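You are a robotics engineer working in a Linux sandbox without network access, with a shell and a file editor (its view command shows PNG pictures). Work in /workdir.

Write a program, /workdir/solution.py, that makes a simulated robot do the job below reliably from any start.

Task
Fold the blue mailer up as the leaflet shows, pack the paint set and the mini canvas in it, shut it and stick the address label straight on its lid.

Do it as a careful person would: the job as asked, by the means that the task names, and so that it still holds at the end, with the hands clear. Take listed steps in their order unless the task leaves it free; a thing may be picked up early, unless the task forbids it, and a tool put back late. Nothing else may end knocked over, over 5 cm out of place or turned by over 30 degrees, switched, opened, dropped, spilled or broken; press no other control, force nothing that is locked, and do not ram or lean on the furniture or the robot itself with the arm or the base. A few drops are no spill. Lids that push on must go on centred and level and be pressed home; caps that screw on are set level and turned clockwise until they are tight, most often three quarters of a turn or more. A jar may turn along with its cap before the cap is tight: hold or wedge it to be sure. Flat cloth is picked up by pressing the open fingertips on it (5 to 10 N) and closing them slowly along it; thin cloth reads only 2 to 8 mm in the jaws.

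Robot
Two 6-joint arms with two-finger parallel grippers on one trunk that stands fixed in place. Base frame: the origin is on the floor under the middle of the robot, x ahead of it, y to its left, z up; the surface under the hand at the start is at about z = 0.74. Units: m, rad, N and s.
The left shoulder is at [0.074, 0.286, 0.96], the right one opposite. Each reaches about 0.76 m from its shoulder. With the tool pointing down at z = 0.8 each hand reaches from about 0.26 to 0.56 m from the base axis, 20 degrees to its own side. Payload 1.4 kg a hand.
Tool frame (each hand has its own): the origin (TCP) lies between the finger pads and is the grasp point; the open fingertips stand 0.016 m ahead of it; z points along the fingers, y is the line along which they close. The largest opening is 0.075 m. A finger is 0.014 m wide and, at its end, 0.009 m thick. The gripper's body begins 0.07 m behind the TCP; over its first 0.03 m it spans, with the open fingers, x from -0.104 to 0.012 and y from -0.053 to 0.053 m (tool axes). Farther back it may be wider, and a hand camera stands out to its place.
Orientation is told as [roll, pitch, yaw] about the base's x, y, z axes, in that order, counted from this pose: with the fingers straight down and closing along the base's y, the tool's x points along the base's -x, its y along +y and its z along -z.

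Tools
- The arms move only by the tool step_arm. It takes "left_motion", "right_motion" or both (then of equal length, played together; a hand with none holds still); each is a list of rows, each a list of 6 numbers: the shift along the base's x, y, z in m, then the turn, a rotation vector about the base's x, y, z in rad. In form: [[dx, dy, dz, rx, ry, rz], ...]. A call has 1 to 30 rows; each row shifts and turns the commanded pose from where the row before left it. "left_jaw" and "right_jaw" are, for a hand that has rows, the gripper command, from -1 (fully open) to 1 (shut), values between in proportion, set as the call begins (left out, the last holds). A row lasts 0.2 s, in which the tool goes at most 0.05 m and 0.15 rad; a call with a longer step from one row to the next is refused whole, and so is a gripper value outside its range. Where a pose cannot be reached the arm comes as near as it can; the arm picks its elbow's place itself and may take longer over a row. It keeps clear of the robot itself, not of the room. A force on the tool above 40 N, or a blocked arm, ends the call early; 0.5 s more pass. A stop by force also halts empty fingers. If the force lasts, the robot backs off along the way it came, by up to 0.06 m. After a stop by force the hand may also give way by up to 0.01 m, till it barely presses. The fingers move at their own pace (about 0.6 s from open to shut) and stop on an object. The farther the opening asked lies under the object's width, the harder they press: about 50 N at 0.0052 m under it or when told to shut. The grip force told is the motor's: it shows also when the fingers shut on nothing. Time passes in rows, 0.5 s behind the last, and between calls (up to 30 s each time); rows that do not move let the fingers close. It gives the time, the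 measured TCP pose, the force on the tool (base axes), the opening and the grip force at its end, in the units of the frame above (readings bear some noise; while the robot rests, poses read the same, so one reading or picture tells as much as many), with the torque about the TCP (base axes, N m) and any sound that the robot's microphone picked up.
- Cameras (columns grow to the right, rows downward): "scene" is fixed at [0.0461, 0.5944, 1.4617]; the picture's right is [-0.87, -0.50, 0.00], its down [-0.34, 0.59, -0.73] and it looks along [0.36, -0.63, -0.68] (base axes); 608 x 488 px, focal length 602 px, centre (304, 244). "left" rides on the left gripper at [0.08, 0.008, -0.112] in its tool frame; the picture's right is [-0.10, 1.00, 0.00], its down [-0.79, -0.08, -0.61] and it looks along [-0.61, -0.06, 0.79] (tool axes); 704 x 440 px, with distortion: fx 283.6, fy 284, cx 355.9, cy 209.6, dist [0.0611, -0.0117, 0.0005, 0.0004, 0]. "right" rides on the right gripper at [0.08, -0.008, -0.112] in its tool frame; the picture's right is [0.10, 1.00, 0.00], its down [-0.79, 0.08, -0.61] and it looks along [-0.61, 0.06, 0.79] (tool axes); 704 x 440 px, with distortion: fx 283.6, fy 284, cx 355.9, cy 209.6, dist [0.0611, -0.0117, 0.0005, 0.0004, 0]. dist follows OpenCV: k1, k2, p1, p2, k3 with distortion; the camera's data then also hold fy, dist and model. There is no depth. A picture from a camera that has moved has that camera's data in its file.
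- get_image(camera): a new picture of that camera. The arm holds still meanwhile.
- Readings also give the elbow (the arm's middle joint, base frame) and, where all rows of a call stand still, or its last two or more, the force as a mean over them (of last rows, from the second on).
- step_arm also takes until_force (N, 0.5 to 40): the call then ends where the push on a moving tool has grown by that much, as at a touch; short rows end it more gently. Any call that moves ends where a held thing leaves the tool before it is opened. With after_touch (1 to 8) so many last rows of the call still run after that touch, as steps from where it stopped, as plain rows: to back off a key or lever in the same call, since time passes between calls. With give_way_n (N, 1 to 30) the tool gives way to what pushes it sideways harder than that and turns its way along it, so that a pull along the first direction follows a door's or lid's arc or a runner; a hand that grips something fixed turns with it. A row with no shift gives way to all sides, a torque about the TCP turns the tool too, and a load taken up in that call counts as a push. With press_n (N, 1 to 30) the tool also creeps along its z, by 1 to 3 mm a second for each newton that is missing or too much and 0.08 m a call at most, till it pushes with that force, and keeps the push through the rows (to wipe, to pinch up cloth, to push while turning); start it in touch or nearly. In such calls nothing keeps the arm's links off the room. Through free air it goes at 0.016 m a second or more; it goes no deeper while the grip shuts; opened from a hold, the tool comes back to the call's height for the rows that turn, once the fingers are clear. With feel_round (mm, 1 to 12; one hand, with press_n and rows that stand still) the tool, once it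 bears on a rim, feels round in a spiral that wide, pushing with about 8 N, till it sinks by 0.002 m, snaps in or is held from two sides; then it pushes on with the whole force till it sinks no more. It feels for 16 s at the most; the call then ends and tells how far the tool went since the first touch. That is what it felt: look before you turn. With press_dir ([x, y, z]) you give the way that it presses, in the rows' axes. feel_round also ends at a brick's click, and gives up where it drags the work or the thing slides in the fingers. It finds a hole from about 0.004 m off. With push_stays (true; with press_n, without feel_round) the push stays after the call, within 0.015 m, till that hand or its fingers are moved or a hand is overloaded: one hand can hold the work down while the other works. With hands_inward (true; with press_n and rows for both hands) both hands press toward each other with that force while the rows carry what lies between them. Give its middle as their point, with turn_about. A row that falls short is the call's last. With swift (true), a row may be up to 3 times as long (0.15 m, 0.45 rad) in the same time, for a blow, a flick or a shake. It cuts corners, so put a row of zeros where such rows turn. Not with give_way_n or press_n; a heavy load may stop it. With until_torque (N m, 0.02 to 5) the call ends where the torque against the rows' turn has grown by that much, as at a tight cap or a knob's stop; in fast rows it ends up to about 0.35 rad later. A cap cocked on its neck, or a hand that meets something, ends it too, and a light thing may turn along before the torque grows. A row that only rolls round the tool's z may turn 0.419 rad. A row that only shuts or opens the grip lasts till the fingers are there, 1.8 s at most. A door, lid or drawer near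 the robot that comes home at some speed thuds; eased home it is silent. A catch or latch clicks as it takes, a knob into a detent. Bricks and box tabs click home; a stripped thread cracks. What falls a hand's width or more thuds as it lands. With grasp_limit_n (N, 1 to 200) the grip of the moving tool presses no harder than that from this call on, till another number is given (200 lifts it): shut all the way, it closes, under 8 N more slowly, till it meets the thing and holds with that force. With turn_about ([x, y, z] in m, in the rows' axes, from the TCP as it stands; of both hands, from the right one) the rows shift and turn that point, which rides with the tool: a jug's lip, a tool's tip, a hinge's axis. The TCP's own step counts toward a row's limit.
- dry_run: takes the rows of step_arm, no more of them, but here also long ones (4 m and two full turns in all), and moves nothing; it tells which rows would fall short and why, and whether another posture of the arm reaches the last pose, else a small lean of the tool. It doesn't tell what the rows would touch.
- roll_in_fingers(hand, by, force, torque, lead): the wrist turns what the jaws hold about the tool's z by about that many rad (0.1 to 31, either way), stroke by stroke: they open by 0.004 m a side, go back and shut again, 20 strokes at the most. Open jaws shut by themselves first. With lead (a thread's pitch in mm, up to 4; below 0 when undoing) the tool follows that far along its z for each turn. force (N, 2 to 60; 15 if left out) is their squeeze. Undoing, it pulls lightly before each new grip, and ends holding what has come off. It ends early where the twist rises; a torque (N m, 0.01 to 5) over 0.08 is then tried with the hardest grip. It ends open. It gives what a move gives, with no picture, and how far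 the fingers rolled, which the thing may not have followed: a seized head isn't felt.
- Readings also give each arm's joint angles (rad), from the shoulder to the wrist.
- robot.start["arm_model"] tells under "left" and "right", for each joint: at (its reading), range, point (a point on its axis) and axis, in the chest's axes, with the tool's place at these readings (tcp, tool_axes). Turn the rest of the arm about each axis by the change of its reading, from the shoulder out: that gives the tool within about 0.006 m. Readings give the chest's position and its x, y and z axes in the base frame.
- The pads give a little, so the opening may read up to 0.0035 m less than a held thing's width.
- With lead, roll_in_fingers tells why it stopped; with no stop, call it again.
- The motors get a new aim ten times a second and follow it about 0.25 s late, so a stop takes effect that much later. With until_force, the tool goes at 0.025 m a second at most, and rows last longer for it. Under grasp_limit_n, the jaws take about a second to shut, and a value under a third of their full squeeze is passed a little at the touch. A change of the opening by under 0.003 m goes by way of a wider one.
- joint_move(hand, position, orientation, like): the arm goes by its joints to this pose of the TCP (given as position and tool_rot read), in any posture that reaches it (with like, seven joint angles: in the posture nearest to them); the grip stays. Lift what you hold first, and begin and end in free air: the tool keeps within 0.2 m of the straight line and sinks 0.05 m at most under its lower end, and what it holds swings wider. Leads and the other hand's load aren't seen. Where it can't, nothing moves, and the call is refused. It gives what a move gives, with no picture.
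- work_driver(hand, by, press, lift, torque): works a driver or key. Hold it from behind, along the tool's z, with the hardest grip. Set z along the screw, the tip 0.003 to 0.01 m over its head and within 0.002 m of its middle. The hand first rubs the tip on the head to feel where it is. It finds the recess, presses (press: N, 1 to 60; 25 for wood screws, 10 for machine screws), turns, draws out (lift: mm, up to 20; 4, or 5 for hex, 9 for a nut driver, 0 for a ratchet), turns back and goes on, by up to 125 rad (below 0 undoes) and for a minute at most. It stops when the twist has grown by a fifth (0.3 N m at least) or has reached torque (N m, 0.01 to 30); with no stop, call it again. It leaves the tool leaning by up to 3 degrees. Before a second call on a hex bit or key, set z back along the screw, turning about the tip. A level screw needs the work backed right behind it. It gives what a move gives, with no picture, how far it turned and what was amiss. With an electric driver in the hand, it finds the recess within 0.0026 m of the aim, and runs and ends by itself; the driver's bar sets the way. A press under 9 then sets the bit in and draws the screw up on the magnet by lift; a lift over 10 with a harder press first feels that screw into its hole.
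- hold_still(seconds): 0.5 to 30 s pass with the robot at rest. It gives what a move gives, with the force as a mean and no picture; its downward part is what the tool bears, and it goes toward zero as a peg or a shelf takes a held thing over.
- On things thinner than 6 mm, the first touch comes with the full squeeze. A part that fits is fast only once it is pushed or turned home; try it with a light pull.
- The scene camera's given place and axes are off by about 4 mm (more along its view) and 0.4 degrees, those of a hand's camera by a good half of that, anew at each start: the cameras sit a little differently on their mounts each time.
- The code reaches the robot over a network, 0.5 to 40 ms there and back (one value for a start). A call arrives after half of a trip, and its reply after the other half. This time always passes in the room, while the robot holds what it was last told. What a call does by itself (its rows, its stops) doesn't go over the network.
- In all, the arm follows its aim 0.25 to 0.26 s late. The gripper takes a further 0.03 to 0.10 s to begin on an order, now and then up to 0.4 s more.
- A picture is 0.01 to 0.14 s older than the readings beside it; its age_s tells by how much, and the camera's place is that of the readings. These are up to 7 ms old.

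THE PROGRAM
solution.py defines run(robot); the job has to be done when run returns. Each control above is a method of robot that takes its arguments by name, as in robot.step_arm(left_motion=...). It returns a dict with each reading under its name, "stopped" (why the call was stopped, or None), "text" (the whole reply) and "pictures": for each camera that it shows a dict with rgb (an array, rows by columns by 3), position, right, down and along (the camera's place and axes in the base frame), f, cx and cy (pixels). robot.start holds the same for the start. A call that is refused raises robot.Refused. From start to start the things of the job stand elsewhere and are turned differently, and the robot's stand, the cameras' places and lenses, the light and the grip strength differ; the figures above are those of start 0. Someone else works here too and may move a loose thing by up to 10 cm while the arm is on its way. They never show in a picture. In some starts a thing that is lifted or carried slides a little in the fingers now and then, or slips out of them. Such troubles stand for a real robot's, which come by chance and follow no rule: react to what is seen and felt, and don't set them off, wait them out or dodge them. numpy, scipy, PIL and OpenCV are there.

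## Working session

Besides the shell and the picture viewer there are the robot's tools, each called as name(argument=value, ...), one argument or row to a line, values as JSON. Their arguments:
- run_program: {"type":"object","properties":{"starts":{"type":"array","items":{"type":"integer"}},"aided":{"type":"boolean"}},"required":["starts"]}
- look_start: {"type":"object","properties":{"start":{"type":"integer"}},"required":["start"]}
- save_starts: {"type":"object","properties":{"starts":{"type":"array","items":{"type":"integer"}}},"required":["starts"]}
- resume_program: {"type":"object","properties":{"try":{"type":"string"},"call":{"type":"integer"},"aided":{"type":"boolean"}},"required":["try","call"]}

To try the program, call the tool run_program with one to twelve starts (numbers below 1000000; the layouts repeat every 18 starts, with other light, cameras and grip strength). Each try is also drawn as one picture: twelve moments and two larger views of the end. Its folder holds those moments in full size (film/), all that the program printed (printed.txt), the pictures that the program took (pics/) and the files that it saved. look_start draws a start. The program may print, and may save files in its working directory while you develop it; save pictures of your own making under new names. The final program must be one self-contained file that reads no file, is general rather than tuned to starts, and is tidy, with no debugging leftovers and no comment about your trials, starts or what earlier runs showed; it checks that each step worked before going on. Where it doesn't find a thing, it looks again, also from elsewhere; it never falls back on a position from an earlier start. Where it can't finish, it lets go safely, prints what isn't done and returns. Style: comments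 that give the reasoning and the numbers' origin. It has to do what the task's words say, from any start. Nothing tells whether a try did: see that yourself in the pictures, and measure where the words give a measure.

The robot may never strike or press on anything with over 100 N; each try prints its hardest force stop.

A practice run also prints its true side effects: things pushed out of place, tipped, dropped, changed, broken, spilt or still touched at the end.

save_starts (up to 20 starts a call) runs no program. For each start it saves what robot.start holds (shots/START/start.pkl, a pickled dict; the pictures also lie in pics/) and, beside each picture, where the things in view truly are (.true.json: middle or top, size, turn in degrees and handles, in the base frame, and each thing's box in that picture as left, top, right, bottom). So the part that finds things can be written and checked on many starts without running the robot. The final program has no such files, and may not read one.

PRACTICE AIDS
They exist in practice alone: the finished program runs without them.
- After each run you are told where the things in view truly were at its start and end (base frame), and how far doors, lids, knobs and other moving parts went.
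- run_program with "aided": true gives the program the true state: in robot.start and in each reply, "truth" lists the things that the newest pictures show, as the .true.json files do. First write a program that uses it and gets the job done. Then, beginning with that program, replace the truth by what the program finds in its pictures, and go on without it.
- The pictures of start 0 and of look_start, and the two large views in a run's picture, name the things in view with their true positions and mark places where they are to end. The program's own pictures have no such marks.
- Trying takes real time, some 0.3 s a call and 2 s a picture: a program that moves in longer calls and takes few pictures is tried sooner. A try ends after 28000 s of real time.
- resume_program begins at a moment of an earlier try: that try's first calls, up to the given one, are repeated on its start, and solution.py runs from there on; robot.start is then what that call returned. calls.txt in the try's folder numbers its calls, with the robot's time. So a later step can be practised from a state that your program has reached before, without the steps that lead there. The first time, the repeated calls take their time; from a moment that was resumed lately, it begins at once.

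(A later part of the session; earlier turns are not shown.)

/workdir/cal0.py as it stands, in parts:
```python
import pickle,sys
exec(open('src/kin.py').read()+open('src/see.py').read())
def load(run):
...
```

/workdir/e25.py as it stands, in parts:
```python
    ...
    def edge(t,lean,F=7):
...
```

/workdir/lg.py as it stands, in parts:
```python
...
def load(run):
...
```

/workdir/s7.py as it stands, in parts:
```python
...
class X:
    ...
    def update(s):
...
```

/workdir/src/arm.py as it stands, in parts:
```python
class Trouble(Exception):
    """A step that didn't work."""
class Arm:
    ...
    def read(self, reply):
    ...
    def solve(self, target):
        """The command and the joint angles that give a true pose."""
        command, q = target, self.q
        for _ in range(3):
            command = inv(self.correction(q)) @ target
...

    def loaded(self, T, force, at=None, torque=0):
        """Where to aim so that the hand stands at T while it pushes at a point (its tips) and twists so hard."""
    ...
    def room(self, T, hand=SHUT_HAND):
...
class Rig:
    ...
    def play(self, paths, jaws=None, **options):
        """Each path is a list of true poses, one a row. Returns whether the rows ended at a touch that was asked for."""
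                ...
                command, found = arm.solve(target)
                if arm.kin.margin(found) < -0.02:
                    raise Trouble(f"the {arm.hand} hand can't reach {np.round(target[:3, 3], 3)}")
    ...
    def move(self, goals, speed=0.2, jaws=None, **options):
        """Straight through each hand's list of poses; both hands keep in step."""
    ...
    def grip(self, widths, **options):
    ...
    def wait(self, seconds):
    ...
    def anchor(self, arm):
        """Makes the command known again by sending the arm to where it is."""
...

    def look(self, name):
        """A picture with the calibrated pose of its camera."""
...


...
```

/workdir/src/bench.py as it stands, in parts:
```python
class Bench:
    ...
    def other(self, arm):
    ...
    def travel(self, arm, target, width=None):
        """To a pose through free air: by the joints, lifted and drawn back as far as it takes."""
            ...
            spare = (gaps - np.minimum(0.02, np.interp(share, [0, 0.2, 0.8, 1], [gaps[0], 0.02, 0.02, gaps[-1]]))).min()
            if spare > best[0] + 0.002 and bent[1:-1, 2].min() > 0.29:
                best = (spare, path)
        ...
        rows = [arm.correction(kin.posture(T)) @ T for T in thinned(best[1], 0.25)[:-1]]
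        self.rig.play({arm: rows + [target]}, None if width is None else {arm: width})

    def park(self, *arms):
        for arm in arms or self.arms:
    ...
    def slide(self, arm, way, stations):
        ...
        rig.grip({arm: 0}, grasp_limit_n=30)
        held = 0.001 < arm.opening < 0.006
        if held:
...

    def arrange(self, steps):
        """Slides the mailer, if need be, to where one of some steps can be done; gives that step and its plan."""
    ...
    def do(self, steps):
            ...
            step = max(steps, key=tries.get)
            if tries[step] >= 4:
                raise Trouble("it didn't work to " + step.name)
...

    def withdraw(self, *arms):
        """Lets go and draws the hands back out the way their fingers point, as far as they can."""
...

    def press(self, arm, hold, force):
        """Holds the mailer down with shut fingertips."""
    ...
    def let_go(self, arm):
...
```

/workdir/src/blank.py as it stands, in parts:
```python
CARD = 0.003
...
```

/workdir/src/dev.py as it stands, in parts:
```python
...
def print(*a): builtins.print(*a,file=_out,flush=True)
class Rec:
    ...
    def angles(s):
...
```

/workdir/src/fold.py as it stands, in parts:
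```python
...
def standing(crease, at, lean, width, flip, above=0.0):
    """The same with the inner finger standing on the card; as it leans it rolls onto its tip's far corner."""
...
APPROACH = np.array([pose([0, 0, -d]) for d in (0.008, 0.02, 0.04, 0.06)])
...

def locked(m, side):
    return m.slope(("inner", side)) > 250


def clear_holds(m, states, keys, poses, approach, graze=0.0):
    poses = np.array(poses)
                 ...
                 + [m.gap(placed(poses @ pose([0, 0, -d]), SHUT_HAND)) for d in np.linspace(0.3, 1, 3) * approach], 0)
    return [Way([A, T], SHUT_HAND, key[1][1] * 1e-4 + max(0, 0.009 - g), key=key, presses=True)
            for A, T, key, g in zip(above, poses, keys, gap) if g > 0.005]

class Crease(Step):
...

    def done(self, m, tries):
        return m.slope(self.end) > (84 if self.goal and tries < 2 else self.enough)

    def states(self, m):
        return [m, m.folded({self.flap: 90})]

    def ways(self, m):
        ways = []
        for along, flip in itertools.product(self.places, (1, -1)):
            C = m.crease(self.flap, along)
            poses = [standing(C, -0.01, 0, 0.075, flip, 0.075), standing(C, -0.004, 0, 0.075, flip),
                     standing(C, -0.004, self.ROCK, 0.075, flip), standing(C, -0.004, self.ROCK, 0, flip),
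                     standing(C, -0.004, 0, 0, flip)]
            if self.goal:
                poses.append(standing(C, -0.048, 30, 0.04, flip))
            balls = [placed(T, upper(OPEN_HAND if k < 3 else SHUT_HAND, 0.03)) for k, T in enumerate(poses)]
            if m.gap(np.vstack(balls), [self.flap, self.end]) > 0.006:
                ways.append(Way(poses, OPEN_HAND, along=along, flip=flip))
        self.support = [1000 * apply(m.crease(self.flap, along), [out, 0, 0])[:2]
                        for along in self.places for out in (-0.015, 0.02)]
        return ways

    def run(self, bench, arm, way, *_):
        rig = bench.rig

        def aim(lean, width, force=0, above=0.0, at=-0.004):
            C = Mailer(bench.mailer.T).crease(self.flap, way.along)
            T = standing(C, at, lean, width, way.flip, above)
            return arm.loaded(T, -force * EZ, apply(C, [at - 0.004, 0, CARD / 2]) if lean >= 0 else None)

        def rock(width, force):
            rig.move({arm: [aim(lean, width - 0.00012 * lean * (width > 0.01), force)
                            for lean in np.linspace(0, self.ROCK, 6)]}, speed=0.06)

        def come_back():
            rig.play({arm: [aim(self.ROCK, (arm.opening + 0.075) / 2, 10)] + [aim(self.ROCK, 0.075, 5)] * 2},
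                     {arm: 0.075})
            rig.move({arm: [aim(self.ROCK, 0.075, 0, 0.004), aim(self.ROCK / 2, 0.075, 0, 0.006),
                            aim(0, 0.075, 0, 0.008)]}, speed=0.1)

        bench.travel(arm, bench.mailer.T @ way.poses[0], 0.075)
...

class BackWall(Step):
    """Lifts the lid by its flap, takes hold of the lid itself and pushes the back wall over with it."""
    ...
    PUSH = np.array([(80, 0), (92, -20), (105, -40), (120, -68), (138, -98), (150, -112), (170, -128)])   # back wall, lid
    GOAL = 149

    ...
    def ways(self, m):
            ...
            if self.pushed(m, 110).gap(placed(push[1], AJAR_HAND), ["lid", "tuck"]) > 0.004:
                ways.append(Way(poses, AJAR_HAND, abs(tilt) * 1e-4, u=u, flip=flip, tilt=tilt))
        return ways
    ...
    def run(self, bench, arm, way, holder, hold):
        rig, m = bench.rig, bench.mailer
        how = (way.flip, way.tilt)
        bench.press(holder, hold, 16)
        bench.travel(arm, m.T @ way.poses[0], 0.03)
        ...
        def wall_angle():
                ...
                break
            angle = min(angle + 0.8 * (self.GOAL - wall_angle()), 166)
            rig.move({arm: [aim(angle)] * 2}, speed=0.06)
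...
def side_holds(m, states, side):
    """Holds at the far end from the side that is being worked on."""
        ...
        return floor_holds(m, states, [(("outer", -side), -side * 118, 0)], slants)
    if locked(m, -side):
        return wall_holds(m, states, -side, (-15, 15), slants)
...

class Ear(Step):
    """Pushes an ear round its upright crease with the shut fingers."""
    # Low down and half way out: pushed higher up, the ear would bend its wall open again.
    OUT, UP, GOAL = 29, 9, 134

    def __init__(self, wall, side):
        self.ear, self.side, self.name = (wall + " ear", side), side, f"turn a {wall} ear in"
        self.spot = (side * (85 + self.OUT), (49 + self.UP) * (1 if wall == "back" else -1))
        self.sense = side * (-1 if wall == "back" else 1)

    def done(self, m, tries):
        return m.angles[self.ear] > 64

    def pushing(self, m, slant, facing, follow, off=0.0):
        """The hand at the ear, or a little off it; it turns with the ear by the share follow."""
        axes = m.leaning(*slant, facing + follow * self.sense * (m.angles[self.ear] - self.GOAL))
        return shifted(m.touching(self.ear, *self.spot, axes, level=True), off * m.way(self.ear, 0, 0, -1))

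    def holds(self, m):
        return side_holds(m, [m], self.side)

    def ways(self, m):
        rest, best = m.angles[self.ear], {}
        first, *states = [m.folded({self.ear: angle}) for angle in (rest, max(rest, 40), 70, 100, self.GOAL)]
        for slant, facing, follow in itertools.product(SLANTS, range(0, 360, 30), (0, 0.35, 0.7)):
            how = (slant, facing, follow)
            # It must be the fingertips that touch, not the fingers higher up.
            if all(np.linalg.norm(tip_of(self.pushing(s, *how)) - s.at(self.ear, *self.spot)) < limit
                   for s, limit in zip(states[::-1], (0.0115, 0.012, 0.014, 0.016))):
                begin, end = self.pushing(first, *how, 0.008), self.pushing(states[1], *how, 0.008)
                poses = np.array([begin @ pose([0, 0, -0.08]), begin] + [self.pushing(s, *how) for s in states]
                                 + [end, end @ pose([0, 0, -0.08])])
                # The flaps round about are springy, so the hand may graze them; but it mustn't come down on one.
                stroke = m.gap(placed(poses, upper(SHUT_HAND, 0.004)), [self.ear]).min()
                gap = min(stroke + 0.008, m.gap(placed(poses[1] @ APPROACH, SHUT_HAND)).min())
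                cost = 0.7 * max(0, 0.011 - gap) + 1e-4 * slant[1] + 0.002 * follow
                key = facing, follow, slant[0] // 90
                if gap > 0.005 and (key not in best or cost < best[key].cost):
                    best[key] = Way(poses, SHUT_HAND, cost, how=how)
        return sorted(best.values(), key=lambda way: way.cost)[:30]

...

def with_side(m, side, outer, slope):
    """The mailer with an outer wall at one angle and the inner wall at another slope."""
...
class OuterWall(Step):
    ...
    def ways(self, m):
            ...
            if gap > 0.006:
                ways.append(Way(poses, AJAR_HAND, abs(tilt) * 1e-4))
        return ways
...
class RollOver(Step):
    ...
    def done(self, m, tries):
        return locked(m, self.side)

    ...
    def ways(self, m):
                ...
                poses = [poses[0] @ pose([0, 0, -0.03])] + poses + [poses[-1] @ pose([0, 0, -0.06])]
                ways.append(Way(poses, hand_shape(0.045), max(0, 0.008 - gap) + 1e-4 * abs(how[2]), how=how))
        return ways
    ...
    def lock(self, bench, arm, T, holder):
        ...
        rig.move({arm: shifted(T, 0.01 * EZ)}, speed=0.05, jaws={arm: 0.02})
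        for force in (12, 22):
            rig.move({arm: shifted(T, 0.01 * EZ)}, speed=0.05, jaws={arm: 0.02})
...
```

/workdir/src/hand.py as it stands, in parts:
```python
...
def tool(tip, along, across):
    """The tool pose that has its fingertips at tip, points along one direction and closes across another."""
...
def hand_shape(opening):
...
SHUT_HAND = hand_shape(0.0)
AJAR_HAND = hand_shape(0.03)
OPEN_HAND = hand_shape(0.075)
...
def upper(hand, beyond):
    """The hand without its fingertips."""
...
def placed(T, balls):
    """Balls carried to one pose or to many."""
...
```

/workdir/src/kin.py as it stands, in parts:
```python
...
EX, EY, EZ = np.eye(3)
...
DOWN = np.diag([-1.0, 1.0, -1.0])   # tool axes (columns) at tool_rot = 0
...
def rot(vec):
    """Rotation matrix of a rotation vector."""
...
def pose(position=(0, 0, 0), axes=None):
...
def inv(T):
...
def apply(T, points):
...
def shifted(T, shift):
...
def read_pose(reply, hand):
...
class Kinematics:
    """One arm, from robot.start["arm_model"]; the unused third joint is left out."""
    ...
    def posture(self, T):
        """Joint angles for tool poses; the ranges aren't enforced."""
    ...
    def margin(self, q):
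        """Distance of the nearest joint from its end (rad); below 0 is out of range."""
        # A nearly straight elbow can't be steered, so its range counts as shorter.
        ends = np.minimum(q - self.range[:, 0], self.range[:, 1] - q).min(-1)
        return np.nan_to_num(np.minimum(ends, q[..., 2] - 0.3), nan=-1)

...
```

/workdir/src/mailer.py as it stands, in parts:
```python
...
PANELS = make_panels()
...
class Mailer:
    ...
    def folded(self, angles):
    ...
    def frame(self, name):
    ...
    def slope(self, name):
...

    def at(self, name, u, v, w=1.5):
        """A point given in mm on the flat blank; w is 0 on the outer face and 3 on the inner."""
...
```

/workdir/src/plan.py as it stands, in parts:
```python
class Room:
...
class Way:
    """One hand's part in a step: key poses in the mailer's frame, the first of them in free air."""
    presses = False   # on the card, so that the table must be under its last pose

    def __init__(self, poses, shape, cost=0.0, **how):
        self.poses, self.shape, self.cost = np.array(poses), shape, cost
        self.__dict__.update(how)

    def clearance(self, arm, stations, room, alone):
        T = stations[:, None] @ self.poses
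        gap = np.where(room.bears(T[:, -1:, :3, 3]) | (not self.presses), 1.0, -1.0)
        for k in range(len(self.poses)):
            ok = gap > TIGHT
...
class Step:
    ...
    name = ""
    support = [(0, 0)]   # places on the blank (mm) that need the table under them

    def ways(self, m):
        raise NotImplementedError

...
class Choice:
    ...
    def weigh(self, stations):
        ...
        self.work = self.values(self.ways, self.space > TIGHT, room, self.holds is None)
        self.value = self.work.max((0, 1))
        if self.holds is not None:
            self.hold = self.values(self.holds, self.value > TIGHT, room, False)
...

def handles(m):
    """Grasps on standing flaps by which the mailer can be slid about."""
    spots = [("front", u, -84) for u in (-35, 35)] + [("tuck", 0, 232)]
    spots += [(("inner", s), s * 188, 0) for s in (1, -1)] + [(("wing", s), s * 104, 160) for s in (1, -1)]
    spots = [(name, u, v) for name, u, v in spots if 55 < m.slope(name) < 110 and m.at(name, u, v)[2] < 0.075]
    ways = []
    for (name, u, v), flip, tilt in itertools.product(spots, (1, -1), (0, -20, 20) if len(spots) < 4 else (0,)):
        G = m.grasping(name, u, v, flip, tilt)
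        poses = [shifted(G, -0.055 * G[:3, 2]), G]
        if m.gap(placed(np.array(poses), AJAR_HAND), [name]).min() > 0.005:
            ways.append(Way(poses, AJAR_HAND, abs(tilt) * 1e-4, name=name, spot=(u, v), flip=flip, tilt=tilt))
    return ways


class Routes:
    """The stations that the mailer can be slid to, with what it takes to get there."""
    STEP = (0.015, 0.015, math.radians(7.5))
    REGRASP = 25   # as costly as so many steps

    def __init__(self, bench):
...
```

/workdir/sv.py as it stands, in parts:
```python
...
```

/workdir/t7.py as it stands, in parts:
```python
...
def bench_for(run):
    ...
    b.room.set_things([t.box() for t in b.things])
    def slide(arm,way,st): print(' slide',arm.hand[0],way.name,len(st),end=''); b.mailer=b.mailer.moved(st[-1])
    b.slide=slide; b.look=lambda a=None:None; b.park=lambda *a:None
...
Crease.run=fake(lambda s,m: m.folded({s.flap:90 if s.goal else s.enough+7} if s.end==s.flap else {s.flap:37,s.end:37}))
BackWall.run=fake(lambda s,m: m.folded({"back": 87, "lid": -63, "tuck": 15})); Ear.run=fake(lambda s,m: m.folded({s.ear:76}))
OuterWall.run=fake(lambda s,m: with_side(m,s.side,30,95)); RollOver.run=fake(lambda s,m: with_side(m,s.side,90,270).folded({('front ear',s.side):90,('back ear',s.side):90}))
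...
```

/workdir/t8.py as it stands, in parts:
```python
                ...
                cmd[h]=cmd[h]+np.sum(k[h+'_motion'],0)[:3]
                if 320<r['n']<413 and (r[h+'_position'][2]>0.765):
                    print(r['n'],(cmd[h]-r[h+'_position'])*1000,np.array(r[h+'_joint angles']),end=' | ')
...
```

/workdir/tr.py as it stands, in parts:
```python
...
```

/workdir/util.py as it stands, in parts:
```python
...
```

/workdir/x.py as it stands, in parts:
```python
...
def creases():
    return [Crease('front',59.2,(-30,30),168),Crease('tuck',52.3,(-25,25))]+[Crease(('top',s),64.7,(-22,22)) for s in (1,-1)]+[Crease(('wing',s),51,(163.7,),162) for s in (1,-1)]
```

```bash
cd /workdir && sed -i "s/if 320<r\['n'\]<413 and (r\[h+'_position'\]\[2\]>0.765):/if 326<r['n']<334:/" t8.py && python3 t8.py | cut -c1-250; python3 tr.py 075_start15 327 333; python3 tr.py 075_start2 360 366;  python3 - <<'E'
exec(open('/workdir/lg.py').read())
L=load('075_start15')
for n,k,r in L[1:]:
    if r['n'] in (331,332): print(r['text']); print(np.array(k['left_motion'])*1000)
E
```

```text
327 [ 2.75 -0.11 -0.18] [ 0.82  1.3   0.    0.62  1.34  1.6  -1.74] | ['stops so far: 3, the hardest at 51 N']
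328 [ -9.33  -1.51 -21.12] [ 0.83  1.31  0.    0.62  1.33  1.59 -1.73] | ['stops so far: 3, the hardest at 51 N']
329 [-16.38   2.76 -26.23] [ 0.83  1.31  0.    0.62  1.31  1.6  -1.73] | ['stops so far: 3, the hardest at 51 N']
330 [-18.73   5.86 -26.52] [ 0.83  1.26  0.    0.7   1.25  1.6  -1.74] | ['stops so far: 3, the hardest at 51 N']
331 [-19.43   5.93 -25.45] [ 0.82  1.24  0.    0.77  1.22  1.6  -1.74] | ['stops so far: 3, the hardest at 51 N']
332 [-10.5   -0.62 -18.62] [ 0.81  1.07  0.    1.07  1.04  1.6  -1.74] | ['stops so far: 3, the hardest at 51 N']
333 [ -9.28  -1.25 -20.01] [ 0.81  1.04  0.    1.13  1.02  1.6  -1.74] | ['stops so far: 3, the hardest at 51 N']
327 l 3 {'left_jaw': -1.0} [440.  -38.3 767.5] [-3.  3.  2.] 74.7 
328 l 3 {} [436.7 -37.5 758. ] [1. 3. 9.] 74.5 
329 l 2 {'left_jaw': -0.51, 'grasp_limit_n': 11} [441.5 -41.8 760.2] [-1.  0.  6.] 60.1 
330 l 2 {'left_jaw': -0.28, 'grasp_limit_n': 11} [441.4 -41.3 761. ] [ 6. -7.  6.] 49.1 
331 l 2 {'left_jaw': 0.01, 'grasp_limit_n': 11} [439.  -36.8 760.6] [-4.  5.  5.] 38.3 
332 l 2 {'left_jaw': 0.32, 'grasp_limit_n': 25} [430.1 -20.4 764.2] [-1.  1. -2.] 26.0 
333 l 2 {'left_jaw': 0.66, 'grasp_limit_n': 25} [424.8 -13.7 765.7] [-4.  4.  0.] 12.9 
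360 r 5 {} [ 383.7 -118.2  757.2] [-2. -1. 27.] 0.0 
361 l 9 {'left_jaw': 0.2} [355.5 133.9 817.1] [ 0. -0.  3.] 29.5 
362 l 3 {} [362.1 111.  763.3] [-3.  2.  2.] 29.5 
363 l 3 {'left_jaw': 1.0, 'grasp_limit_n': 200} [362.  112.3 762.5] [-1.  0.  2.] 2.0 
364 l 15 {} [404.   -1.2 913.8] [8. 1. 6.] 2.0 
365 l 3 {'left_jaw': 0.79} [402.1   4.3 913. ] [2. 2. 1.] 7.9 
366 l 3 {} [406.   -7.4 889.2] [0. 0. 3.] 7.9 
t: 470.3
left_position: [0.439, -0.0368, 0.7606]
left_tool_rot: [-0.088, 0.014, -2.568]
left_ft_force: [-4.5, 4.6, 4.7]
left_wrist_torque: [0.02, -0.05, 0.05]
left_opening: 0.0383
left_gripper_force: 3.2
left_joint angles: [0.822, 1.236, 0.0, 0.766, 1.223, 1.6, -1.742]
left_elbow: [0.2452, 0.1015, 1.0463]
right_position: [0.2566, -0.4223, 0.9871]
right_tool_rot: [0.002, -0.023, 0.033]
right_ft_force: [0.4, -0.2, -0.3]
right_wrist_torque: [0.02, -0.03, -0.01]
right_opening: 0.03
right_gripper_force: 0.0
right_joint angles: [-0.475, -0.03, 0.0, 1.822, 1.328, 1.559, -0.506]
right_elbow: [0.0697, -0.3067, 1.2232]
left joints allow a turn about the tool's z of: [0.175, -0.349]
chest position: [-0.0, -0.0, 0.9599]
chest axes: [[1.0, 0.0, 0.0], [0.0, 1.0, 0.0], [0.0, 0.0, 1.0]]
stops so far: 3, the hardest at 51 N
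[[-3.1   4.57  0.67 -0.49 -0.22  0.02]
 [ 0.    0.    0.    0.    0.    0.  ]]
t: 471.2
left_position: [0.4301, -0.0204, 0.7642]
left_tool_rot: [-0.05, 0.026, -2.559]
left_ft_force: [-1.2, 0.8, -2.2]
left_wrist_torque: [-0.02, -0.04, -0.03]
left_opening: 0.026
left_gripper_force: 0.1
left_joint angles: [0.813, 1.075, 0.0, 1.068, 1.044, 1.604, -1.744]
left_elbow: [0.2315, 0.1195, 1.0867]
right_position: [0.2566, -0.4223, 0.9871]
right_tool_rot: [0.002, -0.023, 0.033]
right_ft_force: [0.2, -0.1, -0.3]
right_wrist_torque: [-0.03, -0.01, -0.06]
right_opening: 0.03
right_gripper_force: 0.0
right_joint angles: [-0.473, -0.03, 0.0, 1.822, 1.328, 1.559, -0.506]
right_elbow: [0.0697, -0.3067, 1.2232]
left joints allow a turn about the tool's z of: [0.175, -1.047]
chest position: [-0.0, -0.0, 0.9599]
chest axes: [[1.0, 0.0, 0.0], [0.0, 1.0, 0.0], [0.0, 0.0, 1.0]]
stops so far: 3, the hardest at 51 N
[[  0.03   9.85  10.43 -46.71 -68.8    1.98]
 [  0.     0.     0.     0.     0.     0.  ]]
```

```bash
cd /workdir && python3 - <<'E'
exec(open('/workdir/lg.py').read())
L=load('075_start15'); kin=Kinematics(L[0][2],'left'); print(kin.range)
C=read_pose(L[0][2],'left')
for n,k,r in L[1:]:
    if n=='joint_move' and k['hand']=='left': C=pose(k['position'],Rotation.from_euler('xyz',k['orientation']).as_matrix()@DOWN)
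    if n=='step_arm' and 'left_motion' in k:
        for row in k['left_motion']:
            C=pose(C[:3,3]+row[:3],rot(row[3:])@C[:3,:3])
            if r['n'] in (327,328,329): print(r['n'],C[:3,3]*1000,kin.posture(C))
    if r['n'] in (328,): print(r['text'])
E
grep -h "out of reach" runs/0[5-7]*/out.txt | cut -c1-200 | head
```

```text
[[-2.58  3.02]
 [-1.54  2.06]
 [ 0.03  3.05]
 [-1.54  1.54]
 [ 0.03  3.11]
 [-2.06  2.06]]
327 [441.74 -36.   812.86] [ 0.82  1.17  0.68  1.36  1.6  -1.74]
327 [442.26 -37.22 790.09] [ 0.82  1.24  0.63  1.36  1.6  -1.74]
327 [442.75 -38.41 767.32] [ 0.82  1.33  0.56  1.37  1.61 -1.74]
328 [442.72 -38.54 757.31] [ 0.82  1.34  0.58  1.34  1.61 -1.74]
328 [435.05 -38.77 747.09] [ 0.82  1.35  0.59  1.34  1.57 -1.74]
328 [427.37 -39.01 736.88] [ 0.82  1.36  0.59  1.34  1.54 -1.74]
t: 466.4
left_position: [0.4367, -0.0375, 0.758]
left_tool_rot: [-0.124, 0.005, -2.559]
left_ft_force: [1.2, 3.1, 9.3]
left_wrist_torque: [-0.46, 0.18, -0.04]
left_opening: 0.0745
left_gripper_force: 0.8
left_joint angles: [0.826, 1.314, 0.0, 0.62, 1.33, 1.595, -1.731]
left_elbow: [0.2458, 0.099, 1.0277]
right_position: [0.2565, -0.4223, 0.9872]
right_tool_rot: [0.002, -0.023, 0.033]
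right_ft_force: [1.0, -0.3, 0.3]
right_wrist_torque: [-0.06, -0.08, -0.01]
right_opening: 0.03
right_gripper_force: 0.1
right_joint angles: [-0.475, -0.03, 0.0, 1.822, 1.33, 1.557, -0.506]
right_elbow: [0.0697, -0.3067, 1.2232]
left joints allow a turn about the tool's z of: [0.175, -0.175]
chest position: [-0.0004, 0.0001, 0.9599]
chest axes: [[1.0, 0.0, 0.0004], [0.0, 1.0, -0.0001], [-0.0004, 0.0001, 1.0]]
stops so far: 3, the hardest at 51 N
329 [425.12 -39.04 733.97] [ 0.82  1.37  0.6   1.34  1.53 -1.74]
329 [425.12 -39.04 733.97] [ 0.82  1.37  0.6   1.34  1.53 -1.74]
    raise Trouble(next(l for l in reply["text"].splitlines() if "out of reach" in l))
<run_path>.Trouble: left hand out of reach, approached as far as the arm can: row 5 (row 5: the arm would meet the other arm; short by 0.01 m and 0.035 rad)
    raise Trouble(next(line for line in reply["text"].splitlines() if "out of reach" in line))
<run_path>.Trouble: right hand out of reach, approached as far as the arm can: row 2 (row 2: joint 4 at its end (1 is at the shoulder); short by 0.011 m and 0.052 rad)
!! left hand out of reach, approached as far as the arm can: row 5 (row 5: the arm would meet the other arm; short by 0.014 m and 0.0 rad)
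!! right hand out of reach, approached as far as the arm can: row 17 (row 17: the arm would meet the robot's body; short by 0.003 m and 0.122 rad)
    raise Trouble(next(line for line in reply["text"].splitlines() if "out of reach" in line))
<run_path>.Trouble: left hand out of reach, approached as far as the arm can: row 2 (row 2: the arm would meet the robot's body; short by 0.003 m and 0.017 rad)
    raise Trouble(next(line for line in reply["text"].splitlines() if "out of reach" in line))
<run_path>.Trouble: left hand out of reach, approached as far as the arm can: row 9 (row 9: the arm would meet the robot's body; short by 0.011 m and 0.035 rad)
```

```bash
cd /workdir && cp -r src old/src_075 && python3 - <<'E'
exec(open('util.py').read())
# kinematics / rig
sub('src/kin.py','''        # A nearly straight elbow can't be steered, so its range counts as shorter.
        ends = np.minimum(q - self.range[:, 0], self.range[:, 1] - q).min(-1)
        return np.nan_to_num(np.minimum(ends, q[..., 2] - 0.3), nan=-1)''','''        # The robot doesn't follow a command with a nearly straight elbow, so that range counts as shorter.
        ends = np.minimum(q - self.range[:, 0], self.range[:, 1] - q).min(-1)
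        return np.nan_to_num(np.minimum(ends, q[..., 2] - 0.52), nan=-1)''')
sub('src/arm.py','''        command, q = target, self.q
        for _ in range(3):''','''        q = self.kin.posture(target)
        q = self.q if np.isnan(q).any() else q
        for _ in range(3):''')
sub('src/arm.py','if arm.kin.margin(found) < -0.02:','if arm.kin.margin(found) < -0.04:')
sub('src/arm.py','''    def look(self, name):''','''    def settle(self, arm):
        """In free air the hand follows its command; if it hasn't, the robot has cut the command short unannounced."""
        if np.linalg.norm(arm.reading[:3, 3] - arm.command[:3, 3]) > 0.008:
            debug('settle', (arm.reading - arm.command)[:3, 3] * 1000)
            aim = arm.aim
            self.anchor(arm)
            self.move({arm: aim}, speed=0.1)

    def look(self, name):''')
sub('src/bench.py',"bent[1:-1, 2].min() > 0.29","bent[1:-1, 2].min() > 0.5")
sub('src/bench.py','''None if width is None else {arm: width})
''','''None if width is None else {arm: width})
        self.rig.settle(arm)
''')
# planner: ways carry a hashable "how"; failures are remembered
sub('src/plan.py','''    presses = False   # on the card, so that the table must be under its last pose

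    def __init__(self, poses, shape, cost=0.0, **how):
        self.poses, self.shape, self.cost = np.array(poses), shape, cost
        self.__dict__.update(how)
''','''
    def __init__(self, poses, shape, how, cost=0.0, presses=False, only=None):
        self.poses, self.shape, self.how, self.cost = np.array(poses), shape, how, cost
        self.presses = presses   # on the card, so that the table must be under its last pose
        self.only = only         # the arm that it is for, if not for both
''')
sub('src/plan.py','''        gap = np.where(room.bears(T[:, -1:, :3, 3]) | (not self.presses), 1.0, -1.0)
''','''        gap = np.where((room.bears(T[:, -1:, :3, 3]) | (not self.presses)) & (self.only in (None, arm)), 1.0, -1.0)
''')
sub('src/plan.py','''that need the table under them

''','''that need the table under them
    failures = ()        # the arm, the way and the station of each try that didn't work

''')
sub('src/plan.py','''        self.value = self.work.max((0, 1))
''','''        for arm, how, T in step.failures:
            # What has failed at about this station is left as a last resort, and that arm is trusted less there.
            near = np.linalg.norm((stations - T)[:, :2] @ [[0.1, 0], [0, 0], [0, 0], [0, 1]], axis=(1, 2)) < 0.04
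            share = np.where(near, np.array([[0.15 if way.how == how else 0.7] for way in self.ways] or 1), 1)
            values = self.work[self.arms.index(arm)]
            values[:] = np.minimum(values, TIGHT + share * (values - TIGHT))
        self.value = self.work.max((0, 1))
''')
cut('src/plan.py','def handles(m):','class Routes:','''def handles(m):
    """Grasps on standing flaps and walls by which the mailer can be slid about."""
    spots = [("front", u, -84) for u in (-35, 35)] + [("tuck", 0, 232)]
    spots += [(("inner", s), s * 188, 0) for s in (1, -1)] + [(("wing", s), s * 104, 160) for s in (1, -1)]
    spots = [(name, u, v) for name, u, v in spots if 55 < m.slope(name) < 110 and m.at(name, u, v)[2] < 0.075]
    spots += [(("outer", s), s * 125, -10) for s in (1, -1) if m.locked(s)]
    ways = []
    for (name, u, v), flip, tilt in itertools.product(spots, (1, -1), (0, -20, 20) if len(spots) < 4 else (0,)):
        G, own = m.grasping(name, u, v, flip, tilt), [name]
        if name[0] == "outer":
            G, own = shifted(G, 0.0034 * m.way(name, 0, 0, 1)), [key for key in PANELS if key[1] == name[1]]
        poses = [shifted(G, -0.055 * G[:3, 2]), G]
        if m.gap(placed(np.array(poses), AJAR_HAND), own).min() > 0.005:
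            # A pull on the front wall could bend it open again while nothing holds it.
            ways.append(Way(poses, AJAR_HAND, (name, u, flip, tilt), abs(tilt) * 1e-4 + 0.002 * (name == "front")))
    return ways


''')
sub('src/mailer.py','''    def at(self, name''','''    def locked(self, side):
        return self.slope(("inner", side)) > 250

    def at(self, name''')
sub('src/bench.py','held = 0.001 < arm.opening < 0.006','held = 0.001 < arm.opening < 0.013')
cut('src/bench.py','            if tries[step] >= 4:','    def withdraw','''            if tries[step] >= 5:
                raise Trouble("it didn't work to " + step.name)
            step, (arm, way, holder, hold) = self.arrange(steps)
            debug('--', step.name, arm.hand, way.how, hold and hold.how)
            tries[step] += 1
            step.failures += ((arm, way.how, self.mailer.T),)
            try:
                if holder is None:
                    self.park(self.other(arm))
                step.run(self, arm, way, holder, hold)
            except Trouble as trouble:
                debug('!!', trouble)
                self.withdraw(arm, self.other(arm))
                self.look(arm)

''')
f='src/fold.py'
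cut(f,'def locked(m, side):','def clear_holds')
sub(f,'locked(m, -side)','m.locked(-side)'); sub(f,'locked(m, self.side)','m.locked(self.side)')
sub(f,'Way([A, T], SHUT_HAND, key[1][1] * 1e-4 + max(0, 0.009 - g), key=key, presses=True)','Way([A, T], SHUT_HAND, key, key[1][1] * 1e-4 + max(0, 0.009 - g), presses=True)')
cut(f,'    def done(self, m, tries):\n        return m.slope(self.end)','class BackWall','''    def done(self, m, tries):
        return m.slope(self.end) > (83 if self.goal and tries < 3 else self.enough)

    def states(self, m):
        return [m, m.folded({self.flap: 90})]

    def ways(self, m):
        ways = []
        for along, flip in itertools.product(self.places, (1, -1)):
            C = m.crease(self.flap, along)
            poses = [standing(C, -0.01, 0, 0.075, flip, 0.075), standing(C, -0.004, 0, 0.075, flip),
                     standing(C, -0.004, self.ROCK, 0.075, flip), standing(C, -0.004, self.ROCK, 0, flip),
                     standing(C, -0.004, 0, 0, flip)]
            if self.goal:
                poses += [standing(C, -0.048, 47, 0.05, flip), standing(C, -0.048, 0, 0.075, flip)]
            balls = [placed(T, upper(OPEN_HAND if k < 3 else SHUT_HAND, 0.03)) for k, T in enumerate(poses)]
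            if m.gap(np.vstack(balls), [self.flap, self.end]) > 0.006:
                ways.append(Way(poses, OPEN_HAND, (along, flip)))
        self.support = [1000 * apply(m.crease(self.flap, along), [out, 0, 0])[:2]
                        for along in self.places for out in (-0.015, 0.02)]
        return ways

    def run(self, bench, arm, way, *_):
        station, idle = bench.mailer.T, 0
        # On the flat card the outer finger must reach down to the table, 3 mm under the inner one.
        dip = -3.5
        bench.travel(arm, station @ way.poses[0], 0.075)
        while (rest := bench.mailer.slope(self.end)) <= self.enough:
            before = bench.mailer.crease(self.flap, way.how[0])
            self.stroke(bench, arm, *way.how, dip if rest < 8 else 0)
            bench.look(arm)
            if bench.mailer.slope(self.end) < rest + 3:
                idle += 1
                # If the card has slid, the inner finger didn't hold it; if not, the outer one passed over its edge.
                dip += 2.5 if (inv(before) @ bench.mailer.crease(self.flap, way.how[0]))[0, 3] < -0.005 else -2
            if idle > 2 or np.linalg.norm((bench.mailer.T - station)[:3, 3]) > 0.035:
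                raise Trouble("a flap doesn't stay up")
        if self.goal:
            self.fold_over(bench, arm, *way.how)
        bench.rig.move({arm: shifted(arm.aim, 0.075 * EZ)}, speed=0.15)
        if self.goal:
            bench.look(arm)

    def stroke(self, bench, arm, along, flip, lean):
        rig, rest = bench.rig, bench.mailer.slope(self.end)
        C = Mailer(bench.mailer.T).crease(self.flap, along)

        def aim(lean, width, force=0, above=0.0, at=-0.004, rise=0.0):
            T = standing(C, at, lean, width, flip, above) @ pose([0, 0, -rise])
            return arm.loaded(T, -force * EZ, apply(C, [at - 0.004, 0, CARD / 2]) if lean >= 0 else None)

        def rise(width):
            """A stiff flap's edge may stick on the pad as the jaws close, so the hand rises with it."""
            height = math.sqrt(max(0, self.length ** 2 - width ** 2)) - self.length * math.sin(math.radians(rest))
            return max(0, height) if steep and self.end == self.flap else 0

        def rock(width, force, rise=0.0):
            rig.move({arm: [aim(lean, width - 0.00012 * lean * (width > 0.01), force, rise=rise)
                            for lean in np.linspace(0, self.ROCK, 6)]}, speed=0.06)

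        # Under 33 degrees, the friction angle of pad and card, the edge can't slide up the pad.
        steep = rest > 34
        width = self.length * math.cos(math.radians(rest)) + 0.004
        wide = min(0.075, width + 0.012)
        at = -0.004 - (wide - width) / 2
        rig.move({arm: aim(lean, wide, 0, 0.008, at)}, speed=0.15, jaws={arm: wide})
        rig.settle(arm)
        rig.move({arm: [aim(lean, wide, 0, -0.002, at), aim(lean, wide, 14, 0, at)]}, speed=0.08)
        for _ in range(6):
            ask, before = min(width, arm.opening) - 0.012, arm.opening
            middle = (width + ask) / 2 if steep else width
            rig.play({arm: [aim(lean, middle, 14 if steep else 16, rise=rise(middle))] * 2}, {arm: ask},
                     grasp_limit_n=16 if steep else 11)
            width = min(width + 0.004, arm.opening)
            if width < 0.7 * self.length or (arm.opening > before - 0.003 and arm.squeeze > 7):
                break
        if width < 0.7 * self.length and rest > 15:
            for width in np.linspace(width, 0, 4)[1:]:
                rig.play({arm: [aim(0, max(width, CARD), 10, at=-0.004 if width else -0.002, rise=rise(width))] * 2},
                         {arm: width}, grasp_limit_n=25)
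            high = max(0, rise(0) - 0.004)
            rock(CARD, 10 if high else 14, high)
            rig.move({arm: [aim(20, CARD, 8, rise=high), aim(0, CARD, 2, rise=high)]}, speed=0.1)
            rig.play({arm: [aim(0, 0.075, 0, high + above, -0.0375) for above in (0.002, 0.008, 0.008)]}, {arm: 0.075})
        elif width < 0.7 * self.length:
            rig.move({arm: [aim(0, width, 0, 0.008)] * 3}, jaws={arm: 0.075})
        else:
            rock(width, 19)
            rig.play({arm: [aim(self.ROCK, (arm.opening + 0.075) / 2, 10)] + [aim(self.ROCK, 0.075, 5)] * 2},
                     {arm: 0.075})
            rig.move({arm: [aim(self.ROCK, 0.075, 0, 0.004), aim(self.ROCK / 2, 0.075, 0, 0.006),
                            aim(0, 0.075, 0, 0.008)]}, speed=0.1)

    def fold_over(self, bench, arm, along, flip):
        """The inner finger holds the card down farther in, and the outer one pushes the flap over toward it."""
        rig, C = bench.rig, bench.mailer.crease(self.flap, along)
        rest = math.radians(bench.mailer.angles[self.flap])
        at = -min(0.052, 0.07 - self.length * math.cos(rest))
        hinge, lever = np.array([at - 0.0076, CARD / 2]), 0.7 * self.length
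        span = np.ptp(PANELS[self.flap][3] @ np.abs(PANELS[self.flap][2][1::-1]))

        def aim(angle):
            """The outer fingertip on the flap; the inner one keeps pressing with 11 N besides."""
            turn = math.radians(angle)
            normal = np.array([-math.sin(turn), math.cos(turn)])
            tip = lever * np.array([math.cos(turn), math.sin(turn)]) - CARD / 2 * normal
            chord = tip - hinge
            width = np.linalg.norm(chord) - 0.0076
            T = standing(C, at, math.degrees(math.atan2(chord[1], chord[0])), width, flip)
            down = max(0, -normal[1]) * crease_moment(span, angle) / lever
            force = max(17, 11 + down)
            x, z = hinge + chord * down / force
            return arm.loaded(T, -force * EZ, apply(C, [x, 0, z])), width

        rig.move({arm: [standing(C, at, 0, 0.075, flip, 0.008), standing(C, at, 0, 0.075, flip, -0.002),
                        arm.loaded(standing(C, at, 0, 0.075, flip), -14 * EZ)]}, speed=0.08, jaws={arm: 0.075})
        for angle in np.arange(self.goal, 80, -12)[::-1]:
            T, width = aim(angle)
            rig.move({arm: T}, speed=0.08, jaws={arm: width}, grasp_limit_n=40)
        rig.wait(10)
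        debug_look(bench, arm, 'held')
        for angle in (self.goal - 20, 120, 100):
            T, width = aim(angle)
            rig.move({arm: T}, speed=0.1, jaws={arm: width})
        rig.move({arm: standing(C, at, 5, 0.075, flip, 0.005)}, speed=0.1, jaws={arm: 0.075})


''')
sub(f,'GOAL = 149','GOAL = 154')
sub(f,'Way(poses, AJAR_HAND, abs(tilt) * 1e-4, u=u, flip=flip, tilt=tilt)','Way(poses, AJAR_HAND, (u, flip, tilt), abs(tilt) * 1e-4)')
sub(f,'        how = (way.flip, way.tilt)\n','        u, *how = way.how\n'); sub(f,'way.u','u',0)
sub(f,'wall_angle()), 166)','wall_angle()), 170)')
cut(f,'class Ear(Step):','def with_side','''class Ear(Step):
    """Pinches an ear from above and turns it round its upright crease, so that its wall bears no load."""
    OUT, UP, GOAL, LET_GO = 28, 30, 136, 80   # mm from the ear's crease and from its wall's; degrees

    def __init__(self, wall, side):
        self.ear, self.side, self.name = (wall + " ear", side), side, f"turn a {wall} ear in"
        self.upward = np.array([0, 1 if wall == "back" else -1, 0])

    def done(self, m, tries):
        return m.angles[self.ear] > 62

    def pinching(self, m, angle, flip, tilt):
        F = m.folded({self.ear: angle}).frame(self.ear)
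        tip = apply(F, (self.side * (85 + self.OUT) * EX + (49 + self.UP) * self.upward + 1.5 * EZ) / 1000)
        lean = math.radians(tilt)
        return tool(tip, -F[:3, :3] @ (math.cos(lean) * self.upward + math.sin(lean) * self.side * EX), flip * F[:3, 2])

    def holds(self, m):
        return side_holds(m, [m], self.side)

    def ways(self, m):
        ways, rest = [], m.angles[self.ear]
        for ahead, flip, tilt in itertools.product((0, 35), (1, -1), (0, -15, 15, 30)):
            # The open jaws may start ahead of the ear, which saves the wrist some of its turn.
            first, width = max(rest, ahead), 0.024 + 0.07 * math.tan(math.radians(max(0, ahead - rest)))
            poses = np.array([self.pinching(m, angle, flip, tilt) for angle in np.linspace(first, self.GOAL, 5)])
            last = self.pinching(m, self.LET_GO, flip, tilt)
            gap = min(m.gap(placed(poses[0] @ np.r_[[np.eye(4)], APPROACH], hand_shape(min(width, 0.075))), [self.ear]).min(),
                      m.gap(placed(poses, SHUT_HAND), [self.ear]).min() + 0.004)
            if gap > 0.003 and width < 0.085:
                poses = [poses[0] @ pose([0, 0, -0.05]), *poses, last @ pose([0, 0, -0.05])]
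                ways.append(Way(poses, AJAR_HAND, (first, width, flip, tilt),
                                max(0, 0.008 - gap) + 1e-4 * abs(tilt) + 5e-5 * ahead))
        return ways

    def run(self, bench, arm, way, holder, hold):
        rig, m = bench.rig, bench.mailer
        first, width, *how = way.how
        bench.press(holder, hold, 14)
        bench.travel(arm, m.T @ way.poses[0], width)
        rig.move({arm: m.T @ way.poses[1]}, speed=0.1)
        rig.grip({arm: 0}, grasp_limit_n=200)
        if not 0.001 < arm.opening < 0.006:
            raise Trouble("the jaws missed the ear")
        twist = crease_moment(0.054, self.GOAL) * m.crease(self.ear)[:3, 1]
        rig.move({arm: [self.pinching(m, angle, *how) for angle in np.linspace(first, self.GOAL - 15, 6)]
                  + [arm.loaded(self.pinching(m, self.GOAL, *how), np.zeros(3), torque=-twist)]}, speed=0.08)
        rig.wait(8)
        debug_look(bench, arm, 'ear')
        rig.move({arm: [self.pinching(m, angle, *how) for angle in np.linspace(self.GOAL, self.LET_GO, 4)]}, speed=0.08)
        rig.grip({arm: 0.022})
        rig.move({arm: m.T @ way.poses[-1]}, speed=0.15)
        bench.let_go(holder)
        bench.look(arm)


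''')
sub(f,'ways.append(Way(poses, AJAR_HAND, abs(tilt) * 1e-4))','ways.append(Way(poses, AJAR_HAND, (v, flip, tilt), abs(tilt) * 1e-4))')
sub(f,'Way(poses, hand_shape(0.045), max(0, 0.008 - gap) + 1e-4 * abs(how[2]), how=how)','Way(poses, hand_shape(0.045), how, max(0, 0.008 - gap) + 1e-4 * abs(how[2]))')
sub(f,'for force in (12, 22):','for force in (10, 16):')
sub('x.py',"(-30,30),168)","(-30,30),157)"); sub('x.py',"(163.7,),162)","(163.7,),159)")
sub('t7.py',"way.name","way.how[0]"); sub('t7.py','''"back": 87, "lid": -63''','''"back": 87, "lid": -55''')
E
time python3 t7.py 073_start2 074_start8 074_start10 2>&1 | tail -20
```

```text
 073_start2 <top flap> <top flap> slide r ('inner', 1) 9 <front flap> <tuck flap> slide r ('inner', 1) 7 <wing flap> <wing flap> <back wall> <back ear in> slide r front 8 <back ear in> !! there is no room to turn a front ear in
 time 7

 074_start8 <top flap> <top flap> slide r ('inner', 1) 7 slide l ('inner', 1) 14 <tuck flap> <wing flap> <wing flap> <front flap> <back wall> slide l ('inner', 1) 4 <back ear in> <back ear in> !! there is no room to turn a front ear in
 time 7

 074_start10 <top flap> slide r ('inner', -1) 9 <tuck flap> <top flap> slide r ('inner', -1) 15 <front flap> <wing flap> <wing flap> <back wall> slide r ('inner', -1) 6 <back ear in> <back ear in> !! there is no room to turn a front ear in
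 time 7
real	0m28.866s
user	0m27.249s
sys	0m1.621s
```

```bash
cd /workdir && cat > t8.py <<'E'
exec(open('t7.py').read().split("if __name__")[0])
m=Mailer(np.eye(4),{'front':88,'back':87,'lid':-55,'tuck':15,('wing',1):95,('wing',-1):95,('top',1):37,('inner',1):37,('top',-1):37,('inner',-1):37})
for w in ('front','back'):
    e=Ear(w,1); print(w,[(x.how,round(x.cost*1000,1)) for x in e.ways(m)], len(e.holds(m)))
    P=np.array([e.pinching(m,a,1,0) for a in (0,45,90,136)]); print(P[:,:3,3],m.gap(placed(P,SHUT_HAND),[e.ear]), m.crease(e.ear)[:3,1])
E
python3 t8.py
```

```text
front [] 6
[[ 0.11 -0.05  0.04]
 [ 0.1  -0.03  0.05]
 [ 0.09 -0.02  0.05]
 [ 0.06 -0.03  0.05]] [ 0.01  0.02 -0.01  0.  ] [ 0.    0.03 -1.  ]
back [((0.0, 0.024, -1, 0), 0.0), ((35, 0.07301452767467968, -1, 0), np.float64(2.3))] 6
[[0.11 0.05 0.04]
 [0.1  0.03 0.05]
 [0.09 0.02 0.05]
 [0.06 0.03 0.05]] [-0.01 -0.01 -0.01 -0.01] [0.   0.05 1.  ]
```

```bash
cd /workdir && cat >> t8.py <<'E'
np.set_printoptions(precision=0)
for w in ('front','back'):
  e=Ear(w,1)
  for flip in (1,-1):
    for tilt in (-30,-15,0,15,30):
        P=np.array([e.pinching(m,a,flip,tilt) for a in (0,35,70,100,136)])
        g={n:m.gap(placed(P,SHUT_HAND),[k for k in PANELS if k!=n]) for n in PANELS if n!=e.ear}
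        print(w,flip,tilt,'bulk out' if P[0,0,0]<0 else 'bulk in',{n:v*1000 for n,v in g.items() if v.min()<0.006}, round(1000*m.gap(placed(P[0]@APPROACH,hand_shape(0.024)),[e.ear]).min()))
E
python3 t8.py | tail -20
```

```text
front 1 -30 bulk out {'front': array([ 2.,  2.,  2.,  2., -2.])} 11
front 1 -15 bulk out {'front': array([ 9.,  9., 11.,  9., -2.])} 15
front 1 0 bulk out {'front': array([20., 20., 20., 17.,  4.]), ('wing', 1): array([64., 41., -1., -8., 18.])} 20
front 1 15 bulk out {'lid': array([85., 55.,  4., -3.,  8.]), ('wing', 1): array([77., 40., -4., -8., 16.]), ('inner', 1): array([-1.,  3., 22., 60., 82.])} 4
front 1 30 bulk out {'back': array([84., 41., 14., -3., -5.]), 'lid': array([84., 55., -1., -8., -8.]), ('back ear', 1): array([78., 34., -1., -3., 28.]), ('wing', 1): array([ 90.,  42.,  -5., -20.,  15.]), ('inner', 1): array([-2., -3.,  4., 55., 83.])} -1
front -1 -30 bulk in {'front': array([-2., -2., -2., -1., -2.])} 2
front -1 -15 bulk in {'front': array([-2., -3., -2., -1., -3.])} 10
front -1 0 bulk in {'front': array([-1., -2., -2., -2., -3.])} 11
front -1 15 bulk in {'front': array([ 6.,  5.,  6.,  4., -2.]), ('wing', 1): array([57., 40., 39., -3., 32.])} 15
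front -1 30 bulk in {'front': array([12., 12., 15., 13.,  2.]), 'lid': array([ 84.,  56.,  42., -11.,  14.]), 'tuck': array([132.,  95.,  54.,  -2.,  48.]), ('wing', 1): array([64., 41., 13.,  3., 17.])} 21
back 1 -30 bulk in {'back': array([-2., -2., -2., -1., -2.]), 'lid': array([ -8.,  -8., -24., -11.,  -3.]), 'tuck': array([ 24.,   3., -24.,  -6.,   8.]), ('wing', 1): array([ -6.,  -8., -13.,  -8.,  -8.])} -8
back 1 -15 bulk in {'back': array([-1., -3., -2., -1., -3.]), 'lid': array([-7., -8., -8., -3., -8.]), 'tuck': array([24., -3., -2.,  1., 10.]), ('wing', 1): array([ -5.,  -8., -18.,  -8.,  -8.])} -6
back 1 0 bulk in {'back': array([-1., -2., -2., -2., -3.]), 'lid': array([-2., -6., -3., -3.,  1.]), 'tuck': array([24., -1., 11.,  4., 12.]), ('wing', 1): array([ -5.,  -7., -10.,  -6.,  -8.])} -6
back 1 15 bulk in {'back': array([ 6.,  5.,  6.,  4., -2.]), 'lid': array([ 6., 10.,  7.,  4., -3.]), ('wing', 1): array([-8., -7., -8., -3., -6.])} -8
back 1 30 bulk in {'back': array([12., 12., 15., 13.,  2.]), 'lid': array([19., 17., 15., 13.,  2.]), ('wing', 1): array([-2., -3.,  2.,  4., -3.])} -1
back -1 -30 bulk out {'back': array([ 2.,  2.,  2.,  2., -2.]), 'lid': array([ -0., -16.,   5.,   1.,  -3.]), 'tuck': array([24., -3., -2., 18., 21.]), ('wing', 1): array([-6., -5., -6., -5., -8.])} -5
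back -1 -15 bulk out {'back': array([ 9.,  9., 11.,  9., -2.]), 'lid': array([11., 15.,  7.,  8., -2.]), 'tuck': array([ 25.,  16., -10.,   9.,  40.]), ('wing', 1): array([ 4.,  8.,  2., -3., -8.])} 2
back -1 0 bulk out {'back': array([20., 20., 20., 17.,  4.]), 'lid': array([26., 19., 18., 17.,  4.])} 20
back -1 15 bulk out {('inner', 1): array([-1.,  3., 24., 61., 82.])} 5
back -1 30 bulk out {'front': array([84., 41., 14., -3., -4.]), ('front ear', 1): array([79., 36., -1., -3., 29.]), ('inner', 1): array([-2., -3.,  5., 56., 83.])} -1
```

```bash
cd /workdir && python3 - <<'E'
exec(open('util.py').read())
f='src/fold.py'
sub(f,'= 28, 30, 136, 80','= 31, 29, 136, 80')
sub(f,'itertools.product((0, 35), (1, -1), (0, -15, 15, 30))','itertools.product((0, 35), (1, -1), (0, -7, -14, 8, 18))')
sub(f,'[self.ear]).min() + 0.004)','[self.ear]).min() + 0.005)')
sub(f,'width = max(rest, ahead), 0.024 + 0.07 *','width = max(rest, ahead), 0.022 + 0.07 *')
E
python3 t8.py | grep -v "^ "| cut -c1-600 | head -12; time python3 t7.py 073_start2 074_start8 074_start10 074_start15 074_start4 2>&1 | tail -20
```

```text
front [((0.0, 0.022, 1, -7), np.float64(4.8)), ((0.0, 0.022, 1, -14), np.float64(4.5)), ((0.0, 0.022, -1, 18), np.float64(6.2)), ((35, 0.07101452767467968, 1, -14), np.float64(6.2)), ((35, 0.07101452767467968, -1, 18), np.float64(8.0))] 6
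[[ 0.12 -0.05  0.04]
back [((0.0, 0.022, -1, 0), 0.0), ((0.0, 0.022, -1, -7), np.float64(0.9)), ((0.0, 0.022, -1, 8), np.float64(4.0)), ((35, 0.07101452767467968, -1, 0), np.float64(4.1)), ((35, 0.07101452767467968, -1, -7), np.float64(2.7))] 6
[[0.12 0.05 0.04]
front 1 -30 bulk out {'front': array([ 2.,  2.,  3.,  2., -1.])} 12
front 1 -15 bulk out {'front': array([12., 12., 13., 12., -0.]), ('wing', 1): array([55., 43.,  6., 11., 22.])} 17
front 1 0 bulk out {'front': array([23., 23., 23., 20.,  6.]), ('wing', 1): array([66., 41., -4., -8., 18.])} 17
front 1 15 bulk out {'lid': array([85., 56.,  4., -3.,  6.]), ('wing', 1): array([79., 40., -7., -9., 16.]), ('inner', 1): array([ 0.,  0., 21., 60., 84.])} 2
front 1 30 bulk out {'back': array([86., 42., 14., -3., -3.]), 'lid': array([84., 56.,  1., -8., -7.]), ('back ear', 1): array([78., 35., -3., -1., 27.]), ('wing', 1): array([ 92.,  43.,  -6., -19.,  16.]), ('inner', 1): array([ 0., -2.,  3., 55., 85.])} -3
front -1 -30 bulk in {'front': array([-2., -3., -2., -1., -2.])} 1
front -1 -15 bulk in {'front': array([-2., -2., -2., -3., -3.])} 10
front -1 0 bulk in {'front': array([-1., -2., -3., -2., -1.])} 12

 073_start2 <top flap> <top flap> slide r ('inner', 1) 9 <front flap> <tuck flap> slide r ('inner', 1) 7 <wing flap> <wing flap> <back wall> <back ear in> slide r front 8 <back ear in> <front ear in> <front ear in> slide r ('inner', -1) 3 <side wall> slide r ('inner', -1) 2 <side wall over> <side wall> <side wall over> time 10

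 074_start8 <top flap> <top flap> slide r ('inner', 1) 7 slide l ('inner', 1) 14 <tuck flap> <wing flap> <wing flap> <front flap> <back wall> slide l ('inner', 1) 5 <back ear in> <back ear in> <front ear in> <front ear in> <side wall> <side wall over> <side wall> <side wall over> time 8

 074_start10 <top flap> slide r ('inner', -1) 9 <tuck flap> <top flap> slide r ('inner', -1) 15 <front flap> <wing flap> <wing flap> <back wall> slide r ('inner', -1) 6 <back ear in> <back ear in> <front ear in> <front ear in> <side wall> slide r ('inner', -1) 3 <side wall over> <side wall> <side wall over> time 10

 074_start15 <front flap> slide r front 11 <tuck flap> <top flap> <wing flap> slide l ('wing', 1) 13 <wing flap> slide r ('wing', -1) 9 <top flap> slide r ('wing', -1) 9 <back wall> slide l front 9 <back ear in> <back ear in> <front ear in> <front ear in> slide l front 5 <side wall> <side wall over> slide r ('inner', -1) 3 <side wall> <side wall over> time 15

 074_start4 <top flap> <tuck flap> slide r ('inner', 1) 7 <wing flap> slide r ('wing', 1) 14 <front flap> <top flap> <wing flap> slide r ('wing', -1) 3 <back wall> <front ear in> slide l front 16 <back ear in> <back ear in> <front ear in> slide r ('inner', -1) 3 <side wall> slide r ('inner', -1) 2 <side wall over> <side wall> <side wall over> time 13
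real	1m8.553s
user	1m6.292s
sys	0m2.432s
```

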